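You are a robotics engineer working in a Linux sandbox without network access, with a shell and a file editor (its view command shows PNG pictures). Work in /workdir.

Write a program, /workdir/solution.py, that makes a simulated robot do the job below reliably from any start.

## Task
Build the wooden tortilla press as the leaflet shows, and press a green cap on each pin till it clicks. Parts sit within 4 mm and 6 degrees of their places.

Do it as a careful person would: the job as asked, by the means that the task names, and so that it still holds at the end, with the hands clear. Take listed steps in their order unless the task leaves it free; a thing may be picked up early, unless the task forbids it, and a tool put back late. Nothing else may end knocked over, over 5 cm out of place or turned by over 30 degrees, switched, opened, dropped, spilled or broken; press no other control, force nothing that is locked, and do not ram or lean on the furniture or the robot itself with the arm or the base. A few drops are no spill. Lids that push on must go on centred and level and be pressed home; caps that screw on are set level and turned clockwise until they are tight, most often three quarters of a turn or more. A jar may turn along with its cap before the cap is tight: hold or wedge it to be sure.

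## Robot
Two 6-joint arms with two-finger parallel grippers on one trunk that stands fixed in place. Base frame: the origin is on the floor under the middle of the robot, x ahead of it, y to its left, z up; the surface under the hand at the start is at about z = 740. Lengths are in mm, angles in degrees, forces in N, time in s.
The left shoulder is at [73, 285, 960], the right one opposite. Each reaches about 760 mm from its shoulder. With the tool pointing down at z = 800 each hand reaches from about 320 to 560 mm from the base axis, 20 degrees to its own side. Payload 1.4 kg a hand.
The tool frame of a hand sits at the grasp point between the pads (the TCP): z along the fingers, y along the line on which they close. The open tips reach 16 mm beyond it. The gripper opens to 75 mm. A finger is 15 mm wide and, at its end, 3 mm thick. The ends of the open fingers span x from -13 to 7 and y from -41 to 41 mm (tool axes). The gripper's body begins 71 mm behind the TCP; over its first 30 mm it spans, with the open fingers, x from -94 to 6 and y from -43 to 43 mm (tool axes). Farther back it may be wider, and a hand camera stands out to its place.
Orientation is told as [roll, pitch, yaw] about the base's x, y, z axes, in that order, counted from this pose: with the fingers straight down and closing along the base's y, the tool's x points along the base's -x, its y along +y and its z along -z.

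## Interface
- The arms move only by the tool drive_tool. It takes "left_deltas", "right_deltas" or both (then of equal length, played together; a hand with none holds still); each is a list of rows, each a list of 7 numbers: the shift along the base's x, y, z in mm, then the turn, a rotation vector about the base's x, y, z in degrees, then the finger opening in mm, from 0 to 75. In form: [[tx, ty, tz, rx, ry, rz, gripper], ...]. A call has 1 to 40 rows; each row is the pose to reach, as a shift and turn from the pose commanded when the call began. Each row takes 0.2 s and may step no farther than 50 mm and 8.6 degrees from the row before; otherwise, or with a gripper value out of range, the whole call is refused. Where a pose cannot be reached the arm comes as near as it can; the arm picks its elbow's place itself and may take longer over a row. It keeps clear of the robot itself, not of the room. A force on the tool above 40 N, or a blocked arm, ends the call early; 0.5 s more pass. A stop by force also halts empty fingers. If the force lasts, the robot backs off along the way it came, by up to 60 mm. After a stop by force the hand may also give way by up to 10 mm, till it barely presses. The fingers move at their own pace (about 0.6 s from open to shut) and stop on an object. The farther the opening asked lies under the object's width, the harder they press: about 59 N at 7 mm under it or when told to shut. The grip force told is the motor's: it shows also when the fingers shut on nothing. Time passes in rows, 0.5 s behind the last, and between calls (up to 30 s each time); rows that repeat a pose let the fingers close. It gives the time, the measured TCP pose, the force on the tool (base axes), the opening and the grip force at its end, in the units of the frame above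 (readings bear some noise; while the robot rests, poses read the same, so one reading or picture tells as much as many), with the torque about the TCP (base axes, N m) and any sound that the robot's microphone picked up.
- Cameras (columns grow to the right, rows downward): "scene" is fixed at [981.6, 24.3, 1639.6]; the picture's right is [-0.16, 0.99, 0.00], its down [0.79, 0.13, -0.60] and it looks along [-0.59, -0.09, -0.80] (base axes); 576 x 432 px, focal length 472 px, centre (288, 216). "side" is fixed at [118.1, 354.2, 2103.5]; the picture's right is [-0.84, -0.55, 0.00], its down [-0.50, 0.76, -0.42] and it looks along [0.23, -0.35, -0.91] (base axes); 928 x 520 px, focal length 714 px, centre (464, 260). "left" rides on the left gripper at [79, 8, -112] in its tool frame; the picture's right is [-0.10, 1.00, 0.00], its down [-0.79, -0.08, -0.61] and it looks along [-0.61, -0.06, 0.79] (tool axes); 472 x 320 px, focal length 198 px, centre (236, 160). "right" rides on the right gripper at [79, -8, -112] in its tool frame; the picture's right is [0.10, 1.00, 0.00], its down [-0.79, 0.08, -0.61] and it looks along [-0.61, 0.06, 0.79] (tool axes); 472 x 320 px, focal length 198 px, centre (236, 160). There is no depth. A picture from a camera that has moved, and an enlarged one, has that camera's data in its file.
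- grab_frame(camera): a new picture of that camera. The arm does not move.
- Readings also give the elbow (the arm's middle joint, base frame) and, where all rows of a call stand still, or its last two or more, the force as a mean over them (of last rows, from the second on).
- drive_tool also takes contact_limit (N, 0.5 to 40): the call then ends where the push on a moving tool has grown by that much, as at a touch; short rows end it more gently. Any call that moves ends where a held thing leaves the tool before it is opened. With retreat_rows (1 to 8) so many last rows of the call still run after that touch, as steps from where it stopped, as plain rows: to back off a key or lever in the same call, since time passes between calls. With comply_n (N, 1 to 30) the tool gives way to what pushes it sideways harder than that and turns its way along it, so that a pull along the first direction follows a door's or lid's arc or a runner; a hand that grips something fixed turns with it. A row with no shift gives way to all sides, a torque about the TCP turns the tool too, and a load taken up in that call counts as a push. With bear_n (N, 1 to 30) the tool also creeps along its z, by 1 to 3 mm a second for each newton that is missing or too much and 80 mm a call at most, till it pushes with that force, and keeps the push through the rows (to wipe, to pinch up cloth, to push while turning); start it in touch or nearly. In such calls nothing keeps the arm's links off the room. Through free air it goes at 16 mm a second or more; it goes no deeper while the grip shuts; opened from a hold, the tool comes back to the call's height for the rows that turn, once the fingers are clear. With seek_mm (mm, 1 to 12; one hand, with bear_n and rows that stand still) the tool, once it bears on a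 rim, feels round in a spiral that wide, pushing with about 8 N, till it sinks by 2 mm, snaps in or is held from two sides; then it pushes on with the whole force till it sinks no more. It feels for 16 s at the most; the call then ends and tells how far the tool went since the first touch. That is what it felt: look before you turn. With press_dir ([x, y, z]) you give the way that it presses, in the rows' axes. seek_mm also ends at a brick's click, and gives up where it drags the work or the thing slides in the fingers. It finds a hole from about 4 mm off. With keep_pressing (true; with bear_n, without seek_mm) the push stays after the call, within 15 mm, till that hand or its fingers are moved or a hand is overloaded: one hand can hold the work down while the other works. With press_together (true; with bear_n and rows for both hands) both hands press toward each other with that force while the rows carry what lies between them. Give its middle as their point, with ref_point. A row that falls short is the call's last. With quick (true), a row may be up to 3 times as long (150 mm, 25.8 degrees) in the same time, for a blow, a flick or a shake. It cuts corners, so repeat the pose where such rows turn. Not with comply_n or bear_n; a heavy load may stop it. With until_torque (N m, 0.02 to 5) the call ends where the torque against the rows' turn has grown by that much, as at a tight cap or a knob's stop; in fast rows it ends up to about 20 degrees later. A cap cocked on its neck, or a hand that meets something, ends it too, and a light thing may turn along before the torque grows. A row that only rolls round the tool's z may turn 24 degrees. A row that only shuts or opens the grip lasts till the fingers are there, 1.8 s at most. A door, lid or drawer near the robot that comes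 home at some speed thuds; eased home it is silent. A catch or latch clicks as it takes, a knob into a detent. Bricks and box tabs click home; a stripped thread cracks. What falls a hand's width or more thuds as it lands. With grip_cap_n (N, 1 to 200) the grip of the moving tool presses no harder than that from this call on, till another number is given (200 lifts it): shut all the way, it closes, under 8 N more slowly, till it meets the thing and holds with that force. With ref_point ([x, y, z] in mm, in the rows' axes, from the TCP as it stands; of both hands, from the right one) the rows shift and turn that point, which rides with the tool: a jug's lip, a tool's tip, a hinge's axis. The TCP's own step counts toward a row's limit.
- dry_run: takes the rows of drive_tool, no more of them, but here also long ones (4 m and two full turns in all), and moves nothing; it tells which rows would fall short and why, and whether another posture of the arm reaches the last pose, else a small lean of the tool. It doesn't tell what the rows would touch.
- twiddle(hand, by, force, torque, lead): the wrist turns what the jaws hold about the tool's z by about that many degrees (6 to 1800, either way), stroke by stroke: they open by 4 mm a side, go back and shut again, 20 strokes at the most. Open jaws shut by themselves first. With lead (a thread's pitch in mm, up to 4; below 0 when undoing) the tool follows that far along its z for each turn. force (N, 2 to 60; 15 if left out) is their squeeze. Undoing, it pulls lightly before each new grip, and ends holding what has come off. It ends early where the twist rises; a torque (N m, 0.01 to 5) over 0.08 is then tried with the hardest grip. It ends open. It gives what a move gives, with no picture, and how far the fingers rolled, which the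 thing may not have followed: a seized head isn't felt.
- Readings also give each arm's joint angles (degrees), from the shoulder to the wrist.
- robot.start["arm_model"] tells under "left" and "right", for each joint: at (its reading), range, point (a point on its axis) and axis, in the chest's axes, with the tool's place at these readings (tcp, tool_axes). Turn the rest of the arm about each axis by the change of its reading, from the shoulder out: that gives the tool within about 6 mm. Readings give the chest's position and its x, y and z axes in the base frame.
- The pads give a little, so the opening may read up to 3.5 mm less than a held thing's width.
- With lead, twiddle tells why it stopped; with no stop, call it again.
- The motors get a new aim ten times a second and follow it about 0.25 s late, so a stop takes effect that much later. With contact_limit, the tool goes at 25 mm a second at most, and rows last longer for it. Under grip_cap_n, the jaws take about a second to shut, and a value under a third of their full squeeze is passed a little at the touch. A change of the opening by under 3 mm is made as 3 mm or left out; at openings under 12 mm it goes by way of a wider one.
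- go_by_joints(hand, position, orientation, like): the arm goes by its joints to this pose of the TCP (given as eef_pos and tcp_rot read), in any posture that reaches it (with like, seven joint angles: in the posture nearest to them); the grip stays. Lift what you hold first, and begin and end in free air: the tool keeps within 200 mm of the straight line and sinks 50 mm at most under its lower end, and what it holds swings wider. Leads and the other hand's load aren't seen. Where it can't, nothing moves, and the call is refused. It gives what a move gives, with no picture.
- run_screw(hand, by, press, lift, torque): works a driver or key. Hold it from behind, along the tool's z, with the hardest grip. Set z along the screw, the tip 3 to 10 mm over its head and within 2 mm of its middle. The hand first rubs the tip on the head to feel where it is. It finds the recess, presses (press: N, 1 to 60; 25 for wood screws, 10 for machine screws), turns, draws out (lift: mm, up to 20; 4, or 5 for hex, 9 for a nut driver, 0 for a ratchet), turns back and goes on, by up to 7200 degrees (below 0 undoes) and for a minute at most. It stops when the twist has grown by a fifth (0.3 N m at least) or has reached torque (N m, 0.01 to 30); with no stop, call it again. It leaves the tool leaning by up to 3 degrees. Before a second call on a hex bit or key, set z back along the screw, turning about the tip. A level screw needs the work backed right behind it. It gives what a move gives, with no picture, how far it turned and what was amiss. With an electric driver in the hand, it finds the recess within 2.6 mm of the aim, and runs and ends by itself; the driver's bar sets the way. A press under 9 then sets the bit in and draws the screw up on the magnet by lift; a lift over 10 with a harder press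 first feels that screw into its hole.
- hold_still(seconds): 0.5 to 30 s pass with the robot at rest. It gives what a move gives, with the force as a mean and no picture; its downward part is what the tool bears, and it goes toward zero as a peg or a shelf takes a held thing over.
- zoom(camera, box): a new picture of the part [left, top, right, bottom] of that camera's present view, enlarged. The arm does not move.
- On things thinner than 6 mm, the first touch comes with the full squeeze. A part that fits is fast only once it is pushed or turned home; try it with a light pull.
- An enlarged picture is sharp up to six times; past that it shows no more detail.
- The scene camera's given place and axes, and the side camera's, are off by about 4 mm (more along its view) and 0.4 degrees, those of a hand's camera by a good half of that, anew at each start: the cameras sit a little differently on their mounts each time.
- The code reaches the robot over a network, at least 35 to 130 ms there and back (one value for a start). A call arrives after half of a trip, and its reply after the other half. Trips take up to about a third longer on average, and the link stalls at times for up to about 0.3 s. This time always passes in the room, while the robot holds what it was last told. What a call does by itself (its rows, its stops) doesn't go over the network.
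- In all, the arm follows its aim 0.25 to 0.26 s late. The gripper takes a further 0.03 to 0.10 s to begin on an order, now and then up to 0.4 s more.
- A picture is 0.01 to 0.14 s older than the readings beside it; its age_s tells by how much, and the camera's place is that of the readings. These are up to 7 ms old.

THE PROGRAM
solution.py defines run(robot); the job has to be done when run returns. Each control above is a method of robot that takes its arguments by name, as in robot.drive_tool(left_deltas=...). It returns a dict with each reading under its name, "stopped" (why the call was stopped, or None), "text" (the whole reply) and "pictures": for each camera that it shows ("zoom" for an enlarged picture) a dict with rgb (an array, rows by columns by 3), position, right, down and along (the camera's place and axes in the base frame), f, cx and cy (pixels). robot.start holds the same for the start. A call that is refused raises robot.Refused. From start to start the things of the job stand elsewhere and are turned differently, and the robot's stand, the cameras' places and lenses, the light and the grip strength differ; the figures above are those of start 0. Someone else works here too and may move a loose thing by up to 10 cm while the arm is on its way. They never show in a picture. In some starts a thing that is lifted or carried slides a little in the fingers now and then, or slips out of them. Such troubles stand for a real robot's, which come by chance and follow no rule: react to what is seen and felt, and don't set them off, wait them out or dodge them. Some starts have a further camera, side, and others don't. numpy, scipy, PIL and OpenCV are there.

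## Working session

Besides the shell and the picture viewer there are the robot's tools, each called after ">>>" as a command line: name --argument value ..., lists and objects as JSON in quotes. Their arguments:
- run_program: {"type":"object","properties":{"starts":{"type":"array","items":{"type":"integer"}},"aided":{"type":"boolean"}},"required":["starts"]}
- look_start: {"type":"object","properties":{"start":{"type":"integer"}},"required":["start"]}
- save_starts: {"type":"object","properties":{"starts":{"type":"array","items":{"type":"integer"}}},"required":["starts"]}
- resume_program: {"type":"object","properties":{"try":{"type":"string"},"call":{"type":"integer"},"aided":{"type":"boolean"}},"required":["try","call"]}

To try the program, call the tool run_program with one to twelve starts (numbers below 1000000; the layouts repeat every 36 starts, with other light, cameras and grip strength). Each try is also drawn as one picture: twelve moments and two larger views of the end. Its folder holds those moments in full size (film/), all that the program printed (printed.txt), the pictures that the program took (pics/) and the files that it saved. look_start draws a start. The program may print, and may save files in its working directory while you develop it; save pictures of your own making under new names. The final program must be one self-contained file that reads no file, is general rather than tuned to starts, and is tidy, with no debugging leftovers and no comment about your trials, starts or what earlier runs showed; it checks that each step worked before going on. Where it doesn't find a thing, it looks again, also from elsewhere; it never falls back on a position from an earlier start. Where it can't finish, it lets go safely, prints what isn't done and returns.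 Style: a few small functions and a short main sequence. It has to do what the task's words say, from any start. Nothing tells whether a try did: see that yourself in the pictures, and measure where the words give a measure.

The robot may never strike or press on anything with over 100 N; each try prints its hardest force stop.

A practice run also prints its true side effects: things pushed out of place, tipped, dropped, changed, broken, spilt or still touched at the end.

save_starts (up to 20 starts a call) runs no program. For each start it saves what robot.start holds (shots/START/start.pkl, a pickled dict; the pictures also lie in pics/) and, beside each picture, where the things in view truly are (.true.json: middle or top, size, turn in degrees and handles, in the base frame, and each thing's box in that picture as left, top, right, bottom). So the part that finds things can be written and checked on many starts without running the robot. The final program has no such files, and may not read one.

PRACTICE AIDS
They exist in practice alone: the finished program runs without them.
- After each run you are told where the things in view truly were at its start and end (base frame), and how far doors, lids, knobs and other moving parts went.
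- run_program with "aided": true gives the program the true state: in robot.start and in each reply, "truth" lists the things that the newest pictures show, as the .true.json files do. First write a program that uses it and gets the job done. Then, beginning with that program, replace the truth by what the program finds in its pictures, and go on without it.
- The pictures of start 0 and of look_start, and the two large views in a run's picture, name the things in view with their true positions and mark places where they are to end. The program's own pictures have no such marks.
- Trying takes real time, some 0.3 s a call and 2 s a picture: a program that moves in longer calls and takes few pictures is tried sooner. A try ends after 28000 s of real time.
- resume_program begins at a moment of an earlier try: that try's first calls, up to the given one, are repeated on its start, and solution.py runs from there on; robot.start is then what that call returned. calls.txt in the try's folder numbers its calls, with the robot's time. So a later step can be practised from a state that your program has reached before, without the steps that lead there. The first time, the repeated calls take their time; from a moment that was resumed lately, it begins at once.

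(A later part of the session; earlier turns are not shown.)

```bash
cd /workdir; ls; wc -l lib/*.py; cat build.sh xe.py devlog.py
```

```text
__pycache__
an1.py
an2.py
an3.py
an4.py
an5.py
an6.py
an7.py
build.sh
cache
cal0.pkl
cal1.pkl
cal2.pkl
cal4.pkl
cal_test.py
cams0.pkl
ck.py
devlog.py
dimfit.py
dims.py
dry.py
ed.py
grip.py
kin0.py
lib
lib_v1
load.py
logtools.py
lst.py
m.png
m1.png
mkviews.py
mkworld.py
mont.py
par.sh
pics
rect.py
runs
shots
showlog.py
solution.py
src
start0
t1.py
t10.py
t11.py
t12.py
t13.py
t14.py
t15.py
t16.py
t17.py
t18.py
t19.py
t2.py
t20.py
t21.py
t3.py
t4.py
t5.py
t6.py
t7.py
t8.py
t9.py
vis0.py
xa.py
xb.py
xc.py
xcommon.py
xd.py
xe.py
xf.py
xg.py
   81 lib/a_geometry.py
   80 lib/b2_parts.py
  118 lib/b_shapes.py
  190 lib/c_vision.py
  163 lib/d_arm.py
   99 lib/e_rig.py
  138 lib/f_motion.py
   78 lib/g_look.py
  170 lib/h_find.py
   62 lib/i_survey.py
  122 lib/j_plan.py
   66 lib/k_jobs.py
  126 lib/l_handle.py
   52 lib/m_cap.py
   64 lib/n_main.py
 1609 total
#!/bin/bash
# usage: build.sh [extra files...]  -> solution.py
cd /workdir
cat lib/a_geometry.py lib/b_shapes.py lib/c_vision.py lib/b2_parts.py lib/d_arm.py lib/e_rig.py lib/f_motion.py lib/g_look.py $(ls lib/[h-y]_*.py 2>/dev/null) "$@" > solution.py
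python3 -m py_compile solution.py && wc -l solution.py
def run(robot):
    rig=resume(robot)
    if rig is None:
        rig=Rig(robot);rig.jobs=leaflet_steps();find_stage(rig);find_parts(rig);checkpoint(rig,'found')
    try:
        for job in rig.jobs:
            if job.part: continue
            complete(rig,job);checkpoint(rig,job.name)
    except Setback as e: print('GAVE UP',e);note('GAVE UP',e)
    for arm in rig.arms: park(rig,arm)
import pickle as _pickle,sys as _sys,types as _types,os as _os,copy as _copy
class _Logged:
    def __init__(s,r):
        s._r=r;s.start=r.start;s.Refused=r.Refused;s._f=open('log.pkl','wb');_pickle.dump(s._pack(r.start),s._f);s.calls=0
    def _pack(s,d):
        d=dict(d)
        if d.get('pictures'): d['pictures']={k:dict(p,rgb=None) for k,p in d['pictures'].items()}
        return d
    def __getattr__(s,n):
        def call(**k):
            s.calls+=1;_calls[0]=s.calls
            try: r=getattr(s._r,n)(**k)
            except s._r.Refused as e:
                _pickle.dump((n,k,str(e)),s._f);s._f.flush();raise
            _pickle.dump((n,k,s._pack(r)),s._f);s._f.flush();return r
        return call
_notes=[None];_calls=[0]
def note(*a):
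    if _notes[0] is None: _notes[0]=open(globals().get('NOTES','notes.txt'),'w')
    with np.printoptions(precision=1,suppress=True,linewidth=250): print(_calls[0],*[round(float(x),2) if isinstance(x,(float,np.floating)) else x for x in a],file=_notes[0],flush=True)
_G=globals()
class _P(_pickle.Pickler):
    def persistent_id(s,o):
        if isinstance(o,type) and _G.get(o.__name__) is o and o.__name__ in('Rig','Arm','Body','Part','Shape','Job','View'): return o.__name__
        if isinstance(o,_Logged) or type(o).__name__=='Replay': return 'None'
    def reducer_override(s,o):
        if type(o).__name__ in('Rig','Arm','Body','Part','Shape','Job','View'): return object.__new__,(type(o),),o.__dict__
        return NotImplemented
class _U(_pickle.Unpickler):
    def persistent_load(s,n): return _G.get(n)
def _key(r): return '%.1f_%.1f_%.1f'%(r['time'],r['left_eef_pos'][0],r['right_eef_pos'][0])
def checkpoint(rig,tag):
    if type(rig.robot).__name__=='Replay': rig.robot.hold_still(seconds=.5);return
    r=rig.robot.hold_still(seconds=.5);rig.calls=rig.robot.calls
    lenses=rig.lenses;rig.lenses={k:dict(p,rgb=np.zeros(p['rgb'].shape,np.uint8)[:,:,:1]) for k,p in lenses.items()}
    import gzip
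    with gzip.open(f'ck_{_key(r)}.pkl','wb') as f: _P(f).dump(rig)
    rig.lenses=lenses;note('CHECKPOINT',tag,r['time'])
def resume(robot):
    import glob,gzip
    if robot.start['time']<.3: return None
    rig=_U(gzip.open(min(sorted(glob.glob('/workdir/runs/*/ck_*.pkl'))[::-1],key=lambda f:np.abs(np.array(f.split('ck_')[1][:-4].split('_'),float)-np.array(_key(robot.start).split('_'),float))@(5,1,1)))).load();rig.robot=robot;robot.calls=_calls[0]=rig.calls
    for p,q in zip(rig.parts,make_parts()): p.__dict__.update({k:v for k,v in q.__dict__.items() if k not in('local','cov','parent','last_seen','unsure','fitted')})
    for p in rig.parts: p.__dict__.setdefault('unsure',False);p.__dict__.setdefault('fitted',any(j.part is p for j in rig.jobs))
    rig.__dict__.setdefault('keep_out',[])
    jobs=leaflet_steps()
    for j,o in zip(jobs,rig.jobs): j.part=o.part
    rig.jobs=jobs
    return rig
_run=run
def run(robot): _run(robot if type(robot).__name__=='Replay' else _Logged(robot))
```

```bash
cd /workdir; cat lib/a_geometry.py lib/b_shapes.py lib/b2_parts.py lib/d_arm.py
```

```text
"""Builds the wooden tortilla press: posts, lid, pin, lever, pin, caps.

The cameras match the edges of known shapes, which places the parts and calibrates the arms.
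Lengths are in mm and angles in degrees; a pose is a 4x4 matrix in the base frame.
"""
import dataclasses
import functools
import itertools

import cv2
import numpy as np
from numpy.linalg import inv, norm
from scipy.linalg import block_diag
from scipy.spatial.transform import Rotation

X, Y, Z = np.eye(3)
RAD = np.pi / 180
RANDOM = np.random.default_rng(0)


class Setback(Exception):
    """A step did not work out."""


# ---------------------------------------------------------------- geometry

def pose(shift=(0, 0, 0), turn=(0, 0, 0)):
    """Pose(s) from shift(s) and rotation vector(s)."""
    shift, turn = np.broadcast_arrays(np.asarray(shift, float), np.asarray(turn, float))
    T = np.zeros(shift.shape[:-1] + (4, 4))
    T[..., :3, :3] = Rotation.from_rotvec(turn.reshape(-1, 3) * RAD).as_matrix().reshape(shift.shape + (3,))
    T[..., :3, 3], T[..., 3, 3] = shift, 1
    return T


def spin(axis, angle):
    return pose(turn=np.multiply.outer(angle, axis))


def rotvec(T):
    R = T[..., :3, :3]
    return Rotation.from_matrix(R.reshape(-1, 3, 3)).as_rotvec().reshape(R.shape[:-1]) / RAD


def gap(A, B):
    """Shift and turn that lead from A to B, in A's axes."""
    D = inv(A) @ B
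    return np.concatenate([D[..., :3, 3], rotvec(D)], -1)


def nudge(T, step):
    return T @ pose(step[..., :3], step[..., 3:])


def carry(T, points):
    """Points (n, 3) as placed by the pose(s) T."""
    return np.asarray(points, float) @ T[..., :3, :3].swapaxes(-1, -2) + T[..., None, :3, 3]


def moved(T, shift):
    return pose(shift) @ T


def between(A, B, count):
    """Poses on the straight way from A to B, without A."""
    return nudge(A, np.outer(np.arange(1, count + 1) / count, gap(A, B)))


def unit(v):
    return v / np.maximum(norm(v, axis=-1, keepdims=True), 1e-9)


def spread(shift, turn):
    """Covariance of a pose from its deviations in shift and in turn."""
    return np.diag(np.r_[np.broadcast_to(shift, 3), np.broadcast_to(turn, 3)] ** 2.0)


def grid(*axes):
    return np.array(list(itertools.product(*axes)), float)


# ---------------------------------------------------------------- shapes

class Shape:
    """Boxes that fill a thing, and points along the edges that a camera sees of it."""

    def __init__(self, boxes, edges=(), step=1.5, pitch=14):
        self.boxes = np.array(boxes, float)
        rows = [np.zeros((0, 12))]
        for number, (a, b, outward, radius, opening) in enumerate(edges):
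            count = max(1, round(norm(b - a) / step))
            points = a + np.outer((np.arange(count) + .5) / count, b - a)
            rows.append(np.c_[points, np.tile(np.r_[unit(b - a), outward, radius, opening, number], (count, 1))])
        rows = np.vstack(rows)
        self.points, self.along, self.outward = rows[:, :3], rows[:, 3:6], rows[:, 6:9]
        self.radius, self.opening, self.edge = rows[:, 9], rows[:, 10], rows[:, 11].astype(int)
        self.flat = ~self.outward.any(1) & (self.radius == 0)
        self.hole = self.points[self.flat].sum(0, keepdims=True) / max(1, self.flat.sum())
        self.core = self.boxes[0].mean(0) + np.ptp(self.boxes[0], axis=0) * grid(*[(-0.25, 0.25)] * 3)
        self.skin = np.unique(np.vstack([box_skin(*box, pitch) for box in self.boxes]), axis=0)
        self.middle, self.half = (self.skin.max(0) + self.skin.min(0)) / 2, np.ptp(self.skin, axis=0) / 2


def box_skin(low, high, pitch):
    points = grid(*(np.linspace(a, b, int(np.ceil((b - a) / pitch)) + 1) for a, b in zip(low, high)))
    return points[((points == low) | (points == high)).any(1)]


def prism(outline, axis, low, high, radius=0.0, ends=(0, 1)):
    """Rounded edges of a convex outline (counter-clockwise about the axis) drawn out from low to high."""
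    up = np.eye(3)[axis]
    corners = np.roll(np.c_[np.zeros(len(outline)), outline], axis, 1)
    normals = unit(np.cross(np.roll(corners, -1, 0) - corners, up))
    lines = [(c + low * up, c + high * up, m, n) for c, m, n in zip(corners, normals, np.roll(normals, 1, 0))]
    for end in ends:
        rim = corners + (low, high)[end] * up
        lines += [(a, b, n, (2 * end - 1) * up) for a, b, n in zip(rim, np.roll(rim, -1, 0), normals)]
    edges = []
    for a, b, m, n in lines:
        inset, trim = radius * (m + n) / (1 + m @ n), radius * unit(b - a)
        edges.append((a - inset + trim, b - inset - trim, unit(m + n), radius, norm(m - n) / 2))
    return edges


def rectangle(low, high):
    return np.array([low[:2], (high[0], low[1]), high[:2], (low[0], high[1])], float)


def block(low, high, radius=0.0, ends=(0, 1)):
    return prism(rectangle(low, high), 2, low[2], high[2], radius, ends)


def polygon(radius, sides):
    angles = (np.arange(sides) + .5) * 2 * np.pi / sides
    return radius * np.c_[np.cos(angles), np.sin(angles)]


def mark(outline, axis, centre):
    """A flat outline on a face: the rim of a hole, or a print."""
    corners = np.roll(np.c_[np.zeros(len(outline)), outline], axis, 1) + centre
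    return [(a, b, np.zeros(3), 0, 0) for a, b in zip(corners, np.roll(corners, -1, 0))]


def bore(half, y, z, radius=4.7):
    return [edge for x in (-half, half) for edge in mark(polygon(radius, 12), 0, (x, y, z))]


def rod(start, end, radius):
    return [(start * X, end * X, np.zeros(3), side * radius, 0) for side in (-1, 1)]


def stage_shape():
    """The work board with its rack, stops and pin rests, and the press bed on it."""
    bed, plank = ((-80, -140, 0), (80, 140, 28)), ((-230, -400, -12), (100, 400, 0))
    blocks = [((27, -390, 0), (63, -175, 13.8)), ((81, -60, 0), (91, 60, 9.6)), ((-91, -60, 0), (-81, 60, 9.6)),
              ((-30, 141, 0), (30, 151, 9.6)), ((-30, -151, 0), (30, -141, 9.6))]
    rests = [((-33, y - 10, 0), (-27, y + 10, 6)) for y in (-210, -280)]
    edges = block(*bed, 1) + block(*plank, 1) + [edge for box in blocks for edge in block(*box, 0.2, ends=[1])]
    edges += mark(polygon(68, 48), 2, (0, 0, 28))
    for x, y in grid((-21.8, 21.8), (-112, 112)):
        edges += mark(rectangle((-7.3, -11.3), (7.3, 11.3)), 2, (x, y, 28))
    for y in (-200, -255, -310, -365):
        edges += mark(rectangle((-7.8, -11.8), (7.8, 11.8)), 2, (45, y, 13.8))
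    return Shape([bed, plank] + blocks + rests, edges, 2)


def leaflet_shape():
    face = (-151, -210, -3), (151, 210, 0)
    return Shape([face], block(*face, ends=[1]), 4, 40)


def post_shape(height):
    top, shoulder = height / 2, 23.8 - height / 2
    body, tenon = ((-6.9, -15.85, shoulder), (6.9, 15.85, top)), ((-6.9, -10.75, -top), (6.9, 10.75, shoulder))
    flush = lambda edge: edge[0][2] < shoulder + 1 and abs(edge[0][1] - edge[1][1]) > 20
    edges = [edge for edge in block(*body, 0.7) if not flush(edge)] + block(*tenon, 0.7, ends=[0])
    return Shape([body, tenon], edges + bore(6.9, 0, top - 17.5))


def lid_shape():
    plate, batten = ((-80, -80, 0), (80, 80, 21.5)), ((-13.9, -72, 21.5), (13.9, 126.7, 46))
    return Shape([plate, batten], block(*plate, 3) + block(*batten, 0.5) + bore(13.9, 112, 33.6))


def lever_shape():
    box = (-14, -138.5, -12), (14, 138.5, 12)
    return Shape([box], block(*box, 2.2) + bore(14, -123.5, 0))


def pin_shape():
    edges = prism(polygon(10.9, 8), 0, -44, -28, 0.8) + rod(-27, 39, 3.85) + mark(polygon(2.2, 8), 0, (44, 0, 0))
    return Shape([((-44, -9, -9), (-28, 9, 9)), ((-28, -3.5, -3.5), (44, 3.5, 3.5))], edges, 1)


def cap_shape():
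    edges = prism(polygon(10.9, 8), 0, -9.3, 9.3, 0.6) + mark(polygon(4.4, 12), 0, (-9.3, 0, 0))
    return Shape([((-9.3, -9, -9), (9.3, 9, 9))], edges, 1)


# ---------------------------------------------------------------- the parts

LIGHT, DARK = ((0.18, 0.09), (-0.34, 0.12)), ((0.46, 0.13), (-0.3, 0.17))
RED, GREEN, WHITE = ((0.78, 0.18), (-0.09, 0.11)), ((-0.34, 0.09), (-0.36, 0.1)), ((0.07, 0.12), (-0.1, 0.12))


class Part(Body):
    """A loose thing, with its hue, the ways it can rest and be gripped, and its weight in N."""

    def __init__(self, name, shape, hue, rests, grips=(), weight=0):
        super().__init__(name, shape)
        self.hue, self.weight = hue, weight
        self.last_seen, self.unsure, self.fitted = None, False, False
        self.grips, self.widths, self.costs = (np.array([grip[k] for grip in grips]) for k in range(3))
        radius = norm(shape.skin, axis=1).max()
        self.grain = 4 if radius < 200 else 8
        self.yaw_step = min(20, 2.2 * self.grain / radius / RAD)
        self.rests = grounded(shape, pose(turn=rests))
        leans = [spin(axis, angle) @ T for T in self.rests for axis in (X, Y) for angle in (-25, 25)]
        self.leans = grounded(shape, np.array(leans))


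def grounded(shape, poses):
    return moved(poses, -carry(poses, shape.skin)[..., 2].min(-1)[:, None] * Z)


def grips(closing, down, width, points, tilts, reach):
    """Tool poses in a part's frame whose fingers reach that far down past a point, with their widths and costs.

    A positive tilt leans the hand toward its camera.
    """
    ends, found = gripper_shape(0).skin[gripper_shape(0).skin[:, 2] > -1], []
    for sign, point, tilt in itertools.product((1, -1), points, tilts):
        axes = np.array([np.cross(sign * closing, down), sign * closing, down]).T
        T = pose(point, rotvec(axes)) @ spin(Y, -tilt) @ pose((3, 0, -8))
        found.append((moved(T, (reach - ((carry(T, ends) - point) @ down).max()) * down), width, ((tilt - 10) / 60) ** 2))
    return found


def all_round(ways, axis, step):
    return [(S @ T, *rest) for S in spin(axis, np.arange(0, 360, step)) for T, *rest in ways]


def make_post(name, height, hue):
    top, spots = [height / 2 * Z], np.outer((height / 2 - 18, 0, 20 - height / 2), Z)
    ways = grips(X, -Z, 14, top, range(-60, 61, 10), 26) + grips(Y, -Z, 32, top, range(-60, 61, 10), 26)
    flat = grips(Y, X, 32, spots, (-30, -15, 0, 15, 25, 35, 45), 5) + grips(X, Y, 14, spots, range(-30, 46, 15), 12)
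    rests = [0 * X, 180 * X, 90 * X, -90 * X, 90 * Y, -90 * Y]
    return Part(name, post_shape(height), hue, rests, ways + all_round(flat, Z, 180), height / 350)


def make_lid():
    ways = grips(X, -Z, 28, [(0, y, 35) for y in (4, -12, 20)], range(-30, 51, 10), 10)
    return Part('lid', lid_shape(), DARK, [0 * X], ways, 4.0)


def make_lever():
    ways = grips(X, -Z, 28, np.outer((0, -30, 30), Y), range(-30, 51, 10), 8)
    return Part('lever', lever_shape(), DARK, [0 * X, 90 * Y], all_round(ways, Y, 180), 1.3)


def make_pin():
    ways = grips(Y, -Z, 20, [-39 * X], range(-10, 51, 10), 7.5)
    return Part('pin', pin_shape(), RED, [0 * X], all_round(ways, X, 45), 0.35)


def make_cap():
    ways = grips(Y, -Z, 20, [3 * X, 8 * X], range(-45, 46, 15), 7.5)
    return Part('cap', cap_shape(), GREEN, [0 * X, 90 * Y, -90 * Y], all_round(ways, X, 45), 0.1)


def make_leaflet():
    return Part('leaflet', leaflet_shape(), WHITE, [-60 * Y])


def make_parts():
    posts = [make_post(*kind) for kind in [('tall post', 99.8, DARK)] * 2 + [('short post', 74.6, LIGHT)] * 2]
    return [make_leaflet(), make_lid(), make_lever(), make_pin(), make_pin(), make_cap(), make_cap(), *posts]


# ---------------------------------------------------------------- the arms

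LOWER = np.array([-148, -88, 2, -88, 2, -118.])
UPPER = np.array([173, 118, 175, 88, 178, 118.])
FRICTION = np.array([0.28, 0.45, 0.3, 0.65, 0.68, 0.5])  # degrees by which a joint trails its aim
LOAD_FRICTION = np.array([0, 0.085, 0.07, 0.15, 0.15, 0])  # and by how many more for each N m
JUMP = np.array([0.06, 0.15, 0.25, 0.18, 0.15, 0.18])  # degrees by which a sticking joint misses a short step
STIFFNESS = np.array([80, 80, 80, 10, 10, 10]) * 1000 * RAD  # N mm for each degree
WRIST_TO_TOOL = pose((44, 0, 166.3))
LINK_SHAPES = {1: Shape([((-45, -50, -40), (45, 50, 305))], pitch=40), 2: Shape([((-100, -45, -35), (35, 45, 280))], pitch=40),
               3: Shape([((-70, -38, 35), (70, 38, 108)), ((-35, -45, -35), (35, 45, 40))], pitch=25),
               6: Shape([((-14, -14, -126), (78, 14, -108)), ((76, -20, -130), (105, 20, -100))])}
OFFSET, DRIFT, SAG, PLAY, BASE, MOUNT = (slice(k, k + 6) for k in range(0, 36, 6))
DOUBTS = np.r_[1, 1, 1, 3, 3, 3, [0.08] * 6, 0.1, 0.2, 0.2, 0.5, 0.5, 0.5, [0.08] * 6,
               10, 10, 5, 0.7, 0.7, 0.7, 2.5, 2.5, 2.5, 0.3, 0.3, 0.3]


@functools.cache
def gripper_shape(width):
    boxes = [((-96, -52, -86), (9, 52, -58)), ((-92, -30, -140), (-14, 30, -86))]
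    for back, front in itertools.pairwise((-58, -46, -37, -28, -20, -12, -6, 0, 5, 10, 13, 16)):
        heel = np.interp(back, (-51, -37, -22, 0, 16), (-93, -55, -40, -20, -7))
        thickness = np.interp(back, (-55, 0, 16), (27, 7, 3))
        boxes += [((heel, y, back), (7, y + thickness, front)) for y in (width / 2, -width / 2 - thickness)]
    return Shape(boxes)


def weight_torques(q):
    """Roughly what the arm's own weight asks of each joint, in N m."""
    upper, fore, hand = np.moveaxis(np.cumsum(q[..., 1:4], -1) * RAD, -1, 0)
    side = (q[..., 4] - 90) * RAD
    wrist = (1.07 + 0.55 * np.cos(side)) * np.sin(hand)
    elbow = wrist + 4.9 * np.sin(fore) - 1.4 * np.cos(fore)
    return np.stack([0 * side, elbow + 8.5 * np.sin(upper), elbow, wrist, 0.55 * np.cos(hand) * np.sin(side), 0 * side], -1)


def picture_pose(picture):
    axes = np.array([picture['right'], picture['down'], picture['along']]).T
    return pose(picture['position'], rotvec(axes))


def leverage(T, frame, shift=np.zeros(3), turn=np.zeros(3)):
    """How the pose T moves, in its own axes, when a frame that carries it shifts and turns in that frame's axes."""
    D = inv(T) @ frame
    shift, turn = D[:3, :3] @ shift, D[:3, :3] @ turn
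    return np.r_[shift + np.cross(D[:3, 3], turn) * RAD, turn]


class Arm:
    """One arm: its kinematics, and a running estimate of how far it truly is from what its motors read."""

    def __init__(self, name, start):
        self.name, self.sign = name, 1 if name == 'right' else -1
        self.stand = pose((60, -300 * self.sign, 960))
        self.axes = (self.sign * Z, Y, Y, Y, self.sign * X, self.sign * Z)
        self.errors, self.cov = np.zeros(36), np.diag(DOUBTS ** 2)
        self.mount = inv(self.told_pose(start)) @ picture_pose(start['pictures'][name])
        self.camera = Body(name)
        self.q = np.delete(start[name + '_joint angles'], 2)
        self.lean, self.drags, self.grip, self.held = np.zeros(6), np.zeros((2, 6)), 75.0, None
        self.read(start)
        self.aim = self.q

    def told_pose(self, reply):
        T = pose(reply[self.name + '_eef_pos'])
        T[:3, :3] = Rotation.from_euler('xyz', reply[self.name + '_tcp_rot'], degrees=True).as_matrix() * (-1, 1, -1)
        return T

    def frames(self, q, stand):
        """The frames of the six joints and of the tool."""
        shifts = ((0, 0, 0), (20, 0, 0), (0, 0, 264), (-60, 0, 245), (0, 0, 74), (0, 0, 0))
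        angles = np.moveaxis(q - (0, 0, 0, 0, 90, 0), -1, 0)
        steps = [pose(shift, np.multiply.outer(angle, axis)) for shift, angle, axis in zip(shifts, angles, self.axes)]
        return list(itertools.accumulate([stand, *steps, WRIST_TO_TOOL], np.matmul))[1:]

    def ideal_tool(self, q):
        return self.frames(q, self.stand)[-1]

    def bend(self, q):
        """True joint angles less the read ones."""
        e = self.errors
        return e[OFFSET] + e[DRIFT] + e[SAG] * weight_torques(q) + e[PLAY] * self.lean

    def true_frames(self, q):
        return self.frames(q + self.bend(q), nudge(self.stand, self.errors[BASE]))

    def jacobian(self, frames, T):
        return np.array([leverage(T, frame, turn=axis) for frame, axis in zip(frames, self.axes)]).T

    def solve(self, T):
        """Joint readings at which the tool truly stands at the pose(s) T; NaN where it cannot."""
        W = inv(nudge(self.stand, self.errors[BASE])) @ T @ inv(WRIST_TO_TOOL)
        x, y, z = np.moveaxis(W[..., :3, 3], -1, 0)
        swing = np.arctan2(y, x)
        M = spin(Z, -swing / RAD) @ W
        pitch = np.arctan2(M[..., 0, 2], M[..., 2, 2]) % (2 * np.pi)
        out, up, forearm = np.hypot(x, y) - 20 - 74 * np.sin(pitch), z - 74 * np.cos(pitch), np.hypot(60, 245)
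        cosine = (out ** 2 + up ** 2 - 264 ** 2 - forearm ** 2) / (2 * 264 * forearm)
        fold = np.arccos(np.clip(cosine, -1, 1))
        shoulder = np.arctan2(out, up) - np.arctan2(forearm * np.sin(fold), 264 + forearm * cosine)
        elbow = fold + np.arctan2(60, 245)
        q = np.stack([self.sign * swing, shoulder, elbow, pitch - shoulder - elbow,
                      np.pi / 2 - self.sign * np.arcsin(np.clip(M[..., 1, 2], -1, 1)),
                      self.sign * np.arctan2(M[..., 1, 0], M[..., 1, 1])], -1) / RAD
        return np.where(np.abs(cosine)[..., None] < 1, q - self.bend(q), np.nan)

    def read(self, reply):
        """Takes in a reply's readings; the tool's read pose refines the rounded joint angles."""
        q = np.delete(reply[self.name + '_joint angles'], 2)
        frames = self.frames(q, self.stand)
        rows = np.vstack([np.eye(6), self.jacobian(frames, frames[-1]) * np.repeat([[0.4], [1]], 3, 0)])
        miss = gap(frames[-1], self.told_pose(reply)) * np.repeat([0.4, 1], 3)
        q = q + np.linalg.lstsq(rows, np.r_[np.zeros(6), miss], rcond=None)[0]
        keep = np.ones(36)
        keep[DRIFT] = np.exp(-norm(q - self.q) / 25)
        self.errors, self.cov = self.errors * keep, self.cov * np.outer(keep, keep) + np.diag(DOUBTS ** 2 * (1 - keep ** 2))
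        self.lean = np.where(np.abs(q - self.q) > 0.15, np.sign(q - self.q), self.lean)
        self.q, self.width = q, reply[self.name + '_width']
        self.predict()

    def predict(self):
        frames = self.true_frames(self.q)
        self.tool = frames[-1]
        self.expected = self.camera.local = nudge(self.tool @ self.mount, self.errors[MOUNT])
        J, stand = self.jacobian(frames, self.expected), nudge(self.stand, self.errors[BASE])
        base = np.array([leverage(self.expected, stand, unit6[:3], unit6[3:]) for unit6 in np.eye(6)]).T
        self.slopes = np.hstack([J, J, J * weight_torques(self.q), J * self.lean, base, np.eye(6)])
        self.camera.cov = self.slopes @ self.cov @ self.slopes.T + spread(0.1, 0.02)

    def learn(self):
        """Passes what the pictures told of the camera's pose on to the estimate of the errors."""
        before = self.slopes @ self.cov @ self.slopes.T + spread(0.1, 0.02)
        gain = self.cov @ self.slopes.T @ inv(before)
        self.errors = self.errors + gain @ gap(self.expected, self.camera.local)
        self.cov = self.cov - gain @ (before - self.camera.cov) @ gain.T
        self.predict()

    def solids(self, q=None, width=None):
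        """The gripper and the links, at one posture or at many."""
        frames = self.true_frames(self.q if q is None else q)
        hand = Body(self.name, gripper_shape(round(self.width if width is None else width)), frames[-1])
        return [hand] + [Body(self.name, shape, frames[k]) for k, shape in LINK_SHAPES.items()]

    def lag(self, q, way):
        """By how much the joints trail their aims when they go that way, from -1 to 1."""
        learnt = self.drags[0] * (1 - way) / 2 + self.drags[1] * (1 + way) / 2
        return way * (FRICTION + LOAD_FRICTION * np.abs(weight_torques(q))) + learnt

    def give(self, q, force, tip):
        """How far beyond q the soft joints must aim to push with a force at the tip, and to bear the load."""
        frames = self.true_frames(q)
        loads = [(force, frames[-1] @ tip)]
        if self.held:
            loads.append((self.held.weight * Z, frames[-1] @ self.grasp()))
        torques = sum(np.stack([np.sum(np.cross(T[..., :3, 3] - frame[..., :3, 3], push) * (frame[..., :3, :3] @ axis), -1)
                                for frame, axis in zip(frames, self.axes)], -1) for push, T in loads)
        return torques / STIFFNESS

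    def grasp(self):
        """The held part's pose in the tool's frame."""
        return inv(self.tool) @ self.held.T
```

```bash
cd /workdir; cat lib/e_rig.py lib/f_motion.py lib/g_look.py
```

```text
# ---------------------------------------------------------------- driving and looking

class Rig:
    """The robot with its two arms, its fixed cameras, and the things that it knows of."""

    def __init__(self, robot):
        self.robot, self.heard, self.setbacks, self.busy = robot, [], 0, None
        self.left, self.right = self.arms = [Arm(name, robot.start) for name in ('left', 'right')]
        self.lenses = robot.start['pictures']
        self.fixed = [Body(name, None, picture_pose(picture), spread(4, 0.4))
                      for name, picture in self.lenses.items() if name not in ('left', 'right')]
        self.stage, self.parts = Part('stage', stage_shape(), DARK, [0 * X]), make_parts()
        self.furniture, self.keep_out = [], []

    def other(self, arm):
        return self.left if arm is self.right else self.right

    def holder(self, part):
        return next((arm for arm in self.arms if arm.held is part), None)

    def placed(self):
        return [part for part in self.parts if part.local is not None]

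    def things(self):
        return self.furniture + self.keep_out + [self.stage] + self.placed()

    def obstacles(self, arm):
        return [thing for thing in self.things() if thing is not arm.held] + self.other(arm).solids()

    def clicked(self):
        return any('snap' in line or 'click' in line for line in self.heard)

    def hear(self, reply):
        self.heard += [line for line in reply['text'].splitlines() if line.startswith('heard')]
        if 'heard' in reply['text']: note('TEXT', [l for l in reply['text'].splitlines() if 'heard' in l])
        return reply

    def take(self, reply):
        for arm in self.arms:
            arm.read(reply)
        return self.hear(reply)

    def drive(self, paths, **options):
        """Plays lists of joint aims, one for each arm that is to move."""
        length = max(map(len, paths.values()))
        paths = {arm: np.array([arm.aim, *path] + [path[-1]] * (length - len(path))) for arm, path in paths.items()}
        splits = np.ceil(np.max([stride(arm, path, 46, 8) for arm, path in paths.items()], 0) + 1e-6)
        marks = np.concatenate([k + np.arange(1, n + 1) / n for k, n in enumerate(splits)])
        for first in range(0, len(marks), 40):
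            rows = {}
            for arm, path in paths.items():
                aims = np.array([np.interp(marks[first:first + 40], range(length + 1), joint) for joint in path.T]).T
                start, poses = arm.ideal_tool(arm.aim), arm.ideal_tool(aims)
                rows[arm.name + '_deltas'] = np.c_[poses[:, :3, 3] - start[:3, 3], rotvec(poses @ inv(start)),
                                                   np.full(len(aims), arm.grip)].tolist()
                arm.aim = aims[-1]
            reply = self.take(self.robot.drive_tool(**rows, **options))
            if reply['stopped'] or 'out of reach' in reply['text']:
                note('STOPPED', reply['stopped'], [line for line in reply['text'].split('\n') if not line.startswith(('left_', 'right_', 'chest'))])
                for arm in paths:
                    self.regain(arm, reply)
                raise Setback(reply['stopped'] or 'a move fell short')
        return reply

    def regain(self, arm, reply):
        """After a call that ended early, makes the arm aim at where it is."""
        arm.aim = arm.q
        self.take(self.robot.go_by_joints(hand=arm.name, position=list(reply[arm.name + '_eef_pos']),
                                          orientation=list(reply[arm.name + '_tcp_rot'])))

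    def blockers(self, camera):
        return [body for arm in self.arms for body in arm.solids()[:1 if arm.camera is camera else None]]

    def snap(self, camera, point=None, span=None):
        """A view from the camera; with a span, enlarged to show about that many mm around the point."""
        blockers = self.blockers(camera)
        if span is None:
            return View(self.hear(self.robot.grab_frame(camera=camera.name))['pictures'][camera.name], camera, blockers)
        whole = View(self.lenses[camera.name], camera)
        (pixel,), (depth,) = whole.project(point[None])
        half = whole.size / 2 * np.clip(span * whole.f / depth / whole.size[1], 1 / 6, 1)
        pixel = np.clip(pixel, half, whole.size - half)
        box = np.round(np.r_[pixel - half, pixel + half]).tolist()
        return View(self.hear(self.robot.zoom(camera=camera.name, box=box))['pictures']['zoom'], camera, blockers)


def stride(arm, postures, shift, turn):
    """How many times that shift or turn the tool moves from each posture to the next."""
    poses = arm.ideal_tool(postures)
    moves = gap(poses[:-1], poses[1:])
    return np.maximum(norm(moves[:, :3], axis=1) / shift, norm(moves[:, 3:], axis=1) / turn)


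def steps(arm, start, end, shift=35, turn=7):
    """Postures from start to end, at most that many mm and degrees apart."""
    count = int(8 * stride(arm, np.linspace(start, end, 9), shift, turn).max()) + 1
    return list(np.linspace(start, end, count + 1)[1:])


# ---------------------------------------------------------------- moving

PARKED = np.array([-25, -10, 100, 70, 90, 0.])
STILL, HERE = np.zeros(3), np.eye(4)
TRUNK = Body('trunk', Shape([((-95, -440, 853), (160, 440, 893))] + [((20, y - 40, 893), (100, y + 40, 1000)) for y in (-300, 300)],
                            pitch=999), HERE)


def clearance(movers, obstacles, most=30.0):
    """The least distance between the movers, at each of their many poses, and the obstacles."""
    least = np.full(len(movers[0].local), most)
    for mover in movers:
        skin, middle, half = mover.shape.skin, mover.shape.middle, mover.shape.half
        for body in obstacles:
            local = inv(body.T) @ mover.local
            centres, extents = carry(local, [middle])[:, 0], np.abs(local[:, :3, :3]) @ half
            for low, high in body.shape.boxes:
                near = np.maximum(low - centres - extents, centres - extents - high).max(1) < least
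                if near.any():
                    points = np.float32(local[near, :3, :3]) @ np.float32(skin.T) + np.float32(local[near, :3, 3:])
                    apart = np.maximum(np.float32(low)[:, None] - points, points - np.float32(high)[:, None])
                    least[near] = np.minimum(least[near], apart.max(1).min(1))
    return least


def strain(q):
    """How near postures are to the joints' limits and to a stretched elbow; infinite if too near."""
    room = np.nan_to_num(np.minimum(q - LOWER - (0, 0, 20, 0, 0, 0), UPPER - q))
    return np.where(room.min(-1) > 6, np.exp(np.minimum(6 - room, 0) / 10).sum(-1), np.inf)


def room_from_robot(solids):
    """The room between the hand and the rest of the robot, of which the last centimetres count less."""
    hand, upper_arm, forearm, wrist, camera = solids
    folded = [Body('', body.shape, inv(upper_arm.local) @ body.local) for body in (hand, camera)]
    room = np.minimum(clearance([hand, forearm, wrist, camera], [TRUNK], 42.0),
                      clearance(folded, [Body('', upper_arm.shape, HERE)], 42.0))
    return np.maximum(room - 12, room / 4)


def room_along(rig, arm, postures):
    solids = arm.solids(postures, max(arm.width, arm.grip))
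    load = [Body('load', arm.held.shape, solids[0].local @ arm.grasp())] if arm.held else []
    room = np.minimum(clearance(solids + load, rig.obstacles(arm)), room_from_robot(solids))
    return np.minimum(room, clearance(load, [TRUNK])) if load else room


def route(rig, arm, goal):
    """Joint aims that take the arm to the goal, well clear of everything."""
    ends = np.array([arm.q, goal])
    end_room, end_places = room_along(rig, arm, ends), arm.ideal_tool(ends)[:, :3, 3]
    for attempt in range(80):
        vias = ends + attempt ** 0.5 * (RANDOM.normal(0, 2, (2, 6)) * (attempt > 3) + (0, -7, 0, 5, 0, 0))
        stops = [arm.q, *vias[:2 * (attempt > 0)], goal]
        if np.isinf(strain(vias)).any() and attempt:
            continue
        path = np.array([q for a, b in itertools.pairwise(stops) for q in steps(arm, a, b, 15, 4)])
        away = norm(arm.ideal_tool(path)[:, None, :3, 3] - end_places, axis=-1)
        if (room_along(rig, arm, path) >= np.minimum((end_room - 3 + 0.15 * away).min(1), 25 - attempt / 6)).all():
            return [q for a, b in itertools.pairwise(stops) for q in steps(arm, a, b)]
    raise Setback(f'no free way for the {arm.name} arm')


def travel(rig, arm, goal):
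    """Goes round all obstacles to a posture, and eases into it."""
    if np.isnan(goal).any():
        raise Setback(f'out of the {arm.name} arm\'s reach')
    path = np.array([arm.q, *route(rig, arm, goal)])
    last = np.linspace(path[-2], goal, 11)[[5, 8, 9, 10]]
    play(rig, arm, np.vstack([path[1:-1], last]))


def aims_for(arm, postures, force=STILL, tip=HERE):
    """Aims that make the joints pass through the postures in spite of friction and load."""
    ahead = postures[np.minimum(np.arange(len(postures)) + 1, len(postures) - 1)]
    behind = np.vstack([arm.q, arm.q, postures])[:len(postures)]
    lags = arm.lag(postures, np.clip((ahead - behind) / 0.12, -1, 1))
    return np.clip(postures + lags + arm.give(postures, force, tip), LOWER + 3, UPPER - 3)


def play(rig, arm, postures, force=STILL, tip=HERE):
    """Goes through the postures, and learns from the last stretch how far the joints trail."""
    if np.isnan(postures).any():
        raise Setback(f'out of the {arm.name} arm\'s reach')
    stretch = postures[-1] - np.vstack([arm.q, postures])[-6:][0]
    reply = rig.drive({arm: aims_for(arm, postures, force, tip)})
    arm.drags += 0.25 * np.clip(postures[-1] - arm.q, -0.6, 0.6) * (np.outer((-1, 1), stretch) > 2)
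    return reply


def glide(rig, arm, target, tip=HERE, force=STILL, pace=5.0):
    """Moves the tip (a frame riding on the tool) straight to the target, by about pace mm a row."""
    start = arm.tool @ tip
    way = gap(start, target)
    count = int(max(norm(way[:3]), 3 * norm(way[3:])) / pace) + 2
    shares = np.r_[0.02, np.arange(1, count) / (count - 0.6), 1]
    return play(rig, arm, arm.solve(nudge(start, np.outer(shares, way)) @ inv(tip)), force, tip)


def creep(rig, arm, target, tip, within, force=STILL):
    """A short step toward the target, by those of the sticky joints that are likeliest to bring the tip within the bounds."""
    here, within = arm.tool @ tip, np.array(within)
    miss, slopes = gap(here, target) / within, arm.jacobian(arm.true_frames(arm.q), here) / within[:, None]
    used = grid(*[(0, 1)] * 6)[1:]
    changes = np.linalg.pinv(slopes * used[:, None]) @ miss * used
    scatter = used * JUMP * norm(slopes, axis=0) * np.where(changes * arm.lean < 0, 1.5, 1)
    change = changes[np.argmin(norm(miss - changes @ slopes.T, axis=1) ** 2 + norm(scatter, axis=1) ** 2)]
    way, rest = np.sign(change), arm.q + arm.give(arm.q, STILL, tip)
    lag = np.where(way * (arm.aim - rest - arm.lag(arm.q, way)) > 0, arm.aim - rest, arm.lag(arm.q, way))
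    lag = np.clip(lag, arm.lag(arm.q, -1) - 0.6, arm.lag(arm.q, 1) + 0.6)
    aim = np.clip(arm.q + arm.give(arm.q, force, tip) + lag + change, LOWER + 3, UPPER - 3)
    rig.drive({arm: aim - np.outer((0.8, 0.5, 0.25, 0), change)})


def settle(rig, arm, target, tip=HERE, within=(1, 1, 1, 1, 1, 1), tries=7):
    """Creeps up on the target till the tip is within the bounds."""
    for _ in range(tries):
        if (np.abs(gap(arm.tool @ tip, target)) < within).all():
            return True
        creep(rig, arm, target, tip, within)
    return False


def set_grip(rig, arm, opening):
    arm.grip = float(min(opening, 75))
    rig.drive({arm: [arm.aim] * 4})


def park(rig, arm):
    if norm(arm.q - PARKED) > 10:
        travel(rig, arm, PARKED)


def rise(rig, arm):
    if arm.tool[2, 3] < rig.stage.T[2, 3] + 200:
        travel(rig, arm, arm.q - (0, 20, 0, 0, 0, 0))


# ---------------------------------------------------------------- looking

def take_bearings(rig, views):
    """Places a camera whose pose is still doubtful by the bed and the board."""
    camera, solids = views[0].camera, [rig.stage] + rig.placed()
    start, doubt = camera.local, camera.cov
    swivel(views[0], [rig.stage])
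    camera.cov = spread(np.sqrt(np.diag(doubt)[:3]) + 5, 1)
    fit(views[:1], [rig.stage], [camera], solids)
    camera.cov = spread(3, 0.5)
    share, count = agreement(fit(views, [rig.stage], [camera], solids, (0.5, 0.1)), rig.stage)
    if share > 0.55 and count > 100:
        camera.cov = inv(inv(camera.cov) + inv(doubt))
        return True
    camera.local, camera.cov = start, doubt
    return False


def observe(rig, views, parts=()):
    """Fits the cameras and the given parts to the views; returns the agreement for each view and body."""
    cameras = list(dict.fromkeys([view.camera for view in views] + [part.parent for part in parts if part.parent]))
    found = fit(views, [rig.stage, *parts], cameras + list(parts), [rig.stage] + rig.placed())
    for arm in rig.arms:
        if arm.camera in cameras:
            arm.learn()
    for camera in rig.fixed:
        if camera in cameras:
            camera.cov = camera.cov + spread(0.1, 0.01)
    return found


def sight(rig, camera, points):
    """The share of the points that the camera can see now."""
    view = View(rig.lenses[camera.name], camera)
    solids = [rig.stage] + rig.placed() + rig.blockers(camera)
    return np.mean(view.holds(*view.project(points)) & (first_hit(camera.T[:3, 3], points, solids, 1) > 0.97))


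def fixed_views(rig, point, span):
    """Enlarged views of the point from those fixed cameras that see it."""
    around = point + grid((-20, 20), (-20, 20), (10, 30))
    return [rig.snap(camera, point, span) for camera in rig.fixed if sight(rig, camera, around) > 0.4]


def vantage(rig, arm, point, distance, side=Z):
    """The cost and the posture from which the arm's camera sees the point best, from about that side."""
    back = unit(side + RANDOM.normal(0, 0.5, (1500, 3)))
    right = unit(np.cross(back, RANDOM.normal(size=back.shape)))
    eyes = pose(point + back * distance * RANDOM.uniform(0.9, 1.2, (len(back), 1)))
    eyes[:, :3, :3] = np.stack([right, np.cross(right, back), -back], -1)
    postures = arm.solve(eyes @ spin(X, -17) @ inv(arm.mount))
    costs = strain(postures) + 4 * (1 - back @ unit(side)) + np.nan_to_num(norm(postures - arm.q, axis=1)) / 150
    best = np.argsort(costs)[:min(60, np.isfinite(costs).sum())]
    for k in best[room_along(rig, arm, postures[best]) > 25] if len(best) else ():
        if first_hit(eyes[k, :3, 3], point[None], rig.placed() + rig.other(arm).solids())[0] > 0.85:
            return costs[k], postures[k]
    return np.inf, None


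def overview(rig, point, span, distance=340, side=Z, arms=None):
    """Views of the surroundings of a point from the better placed of the arms, fit to keep."""
    offers = [(*vantage(rig, arm, point, distance, side), arm) for arm in arms or rig.arms]
    _, posture, arm = min(offers, key=lambda offer: offer[0])
    if posture is None:
        return []
    travel(rig, arm, posture)
    views = [rig.snap(arm.camera), rig.snap(arm.camera, point, span)]
    if np.diag(arm.camera.cov)[3:].max() < 0.6:
        observe(rig, views)
    elif take_bearings(rig, views):
        arm.learn()
    else:
        return []
    for view in views:
        view.camera = Body(arm.name, None, arm.camera.T, arm.camera.cov)
    return views
```

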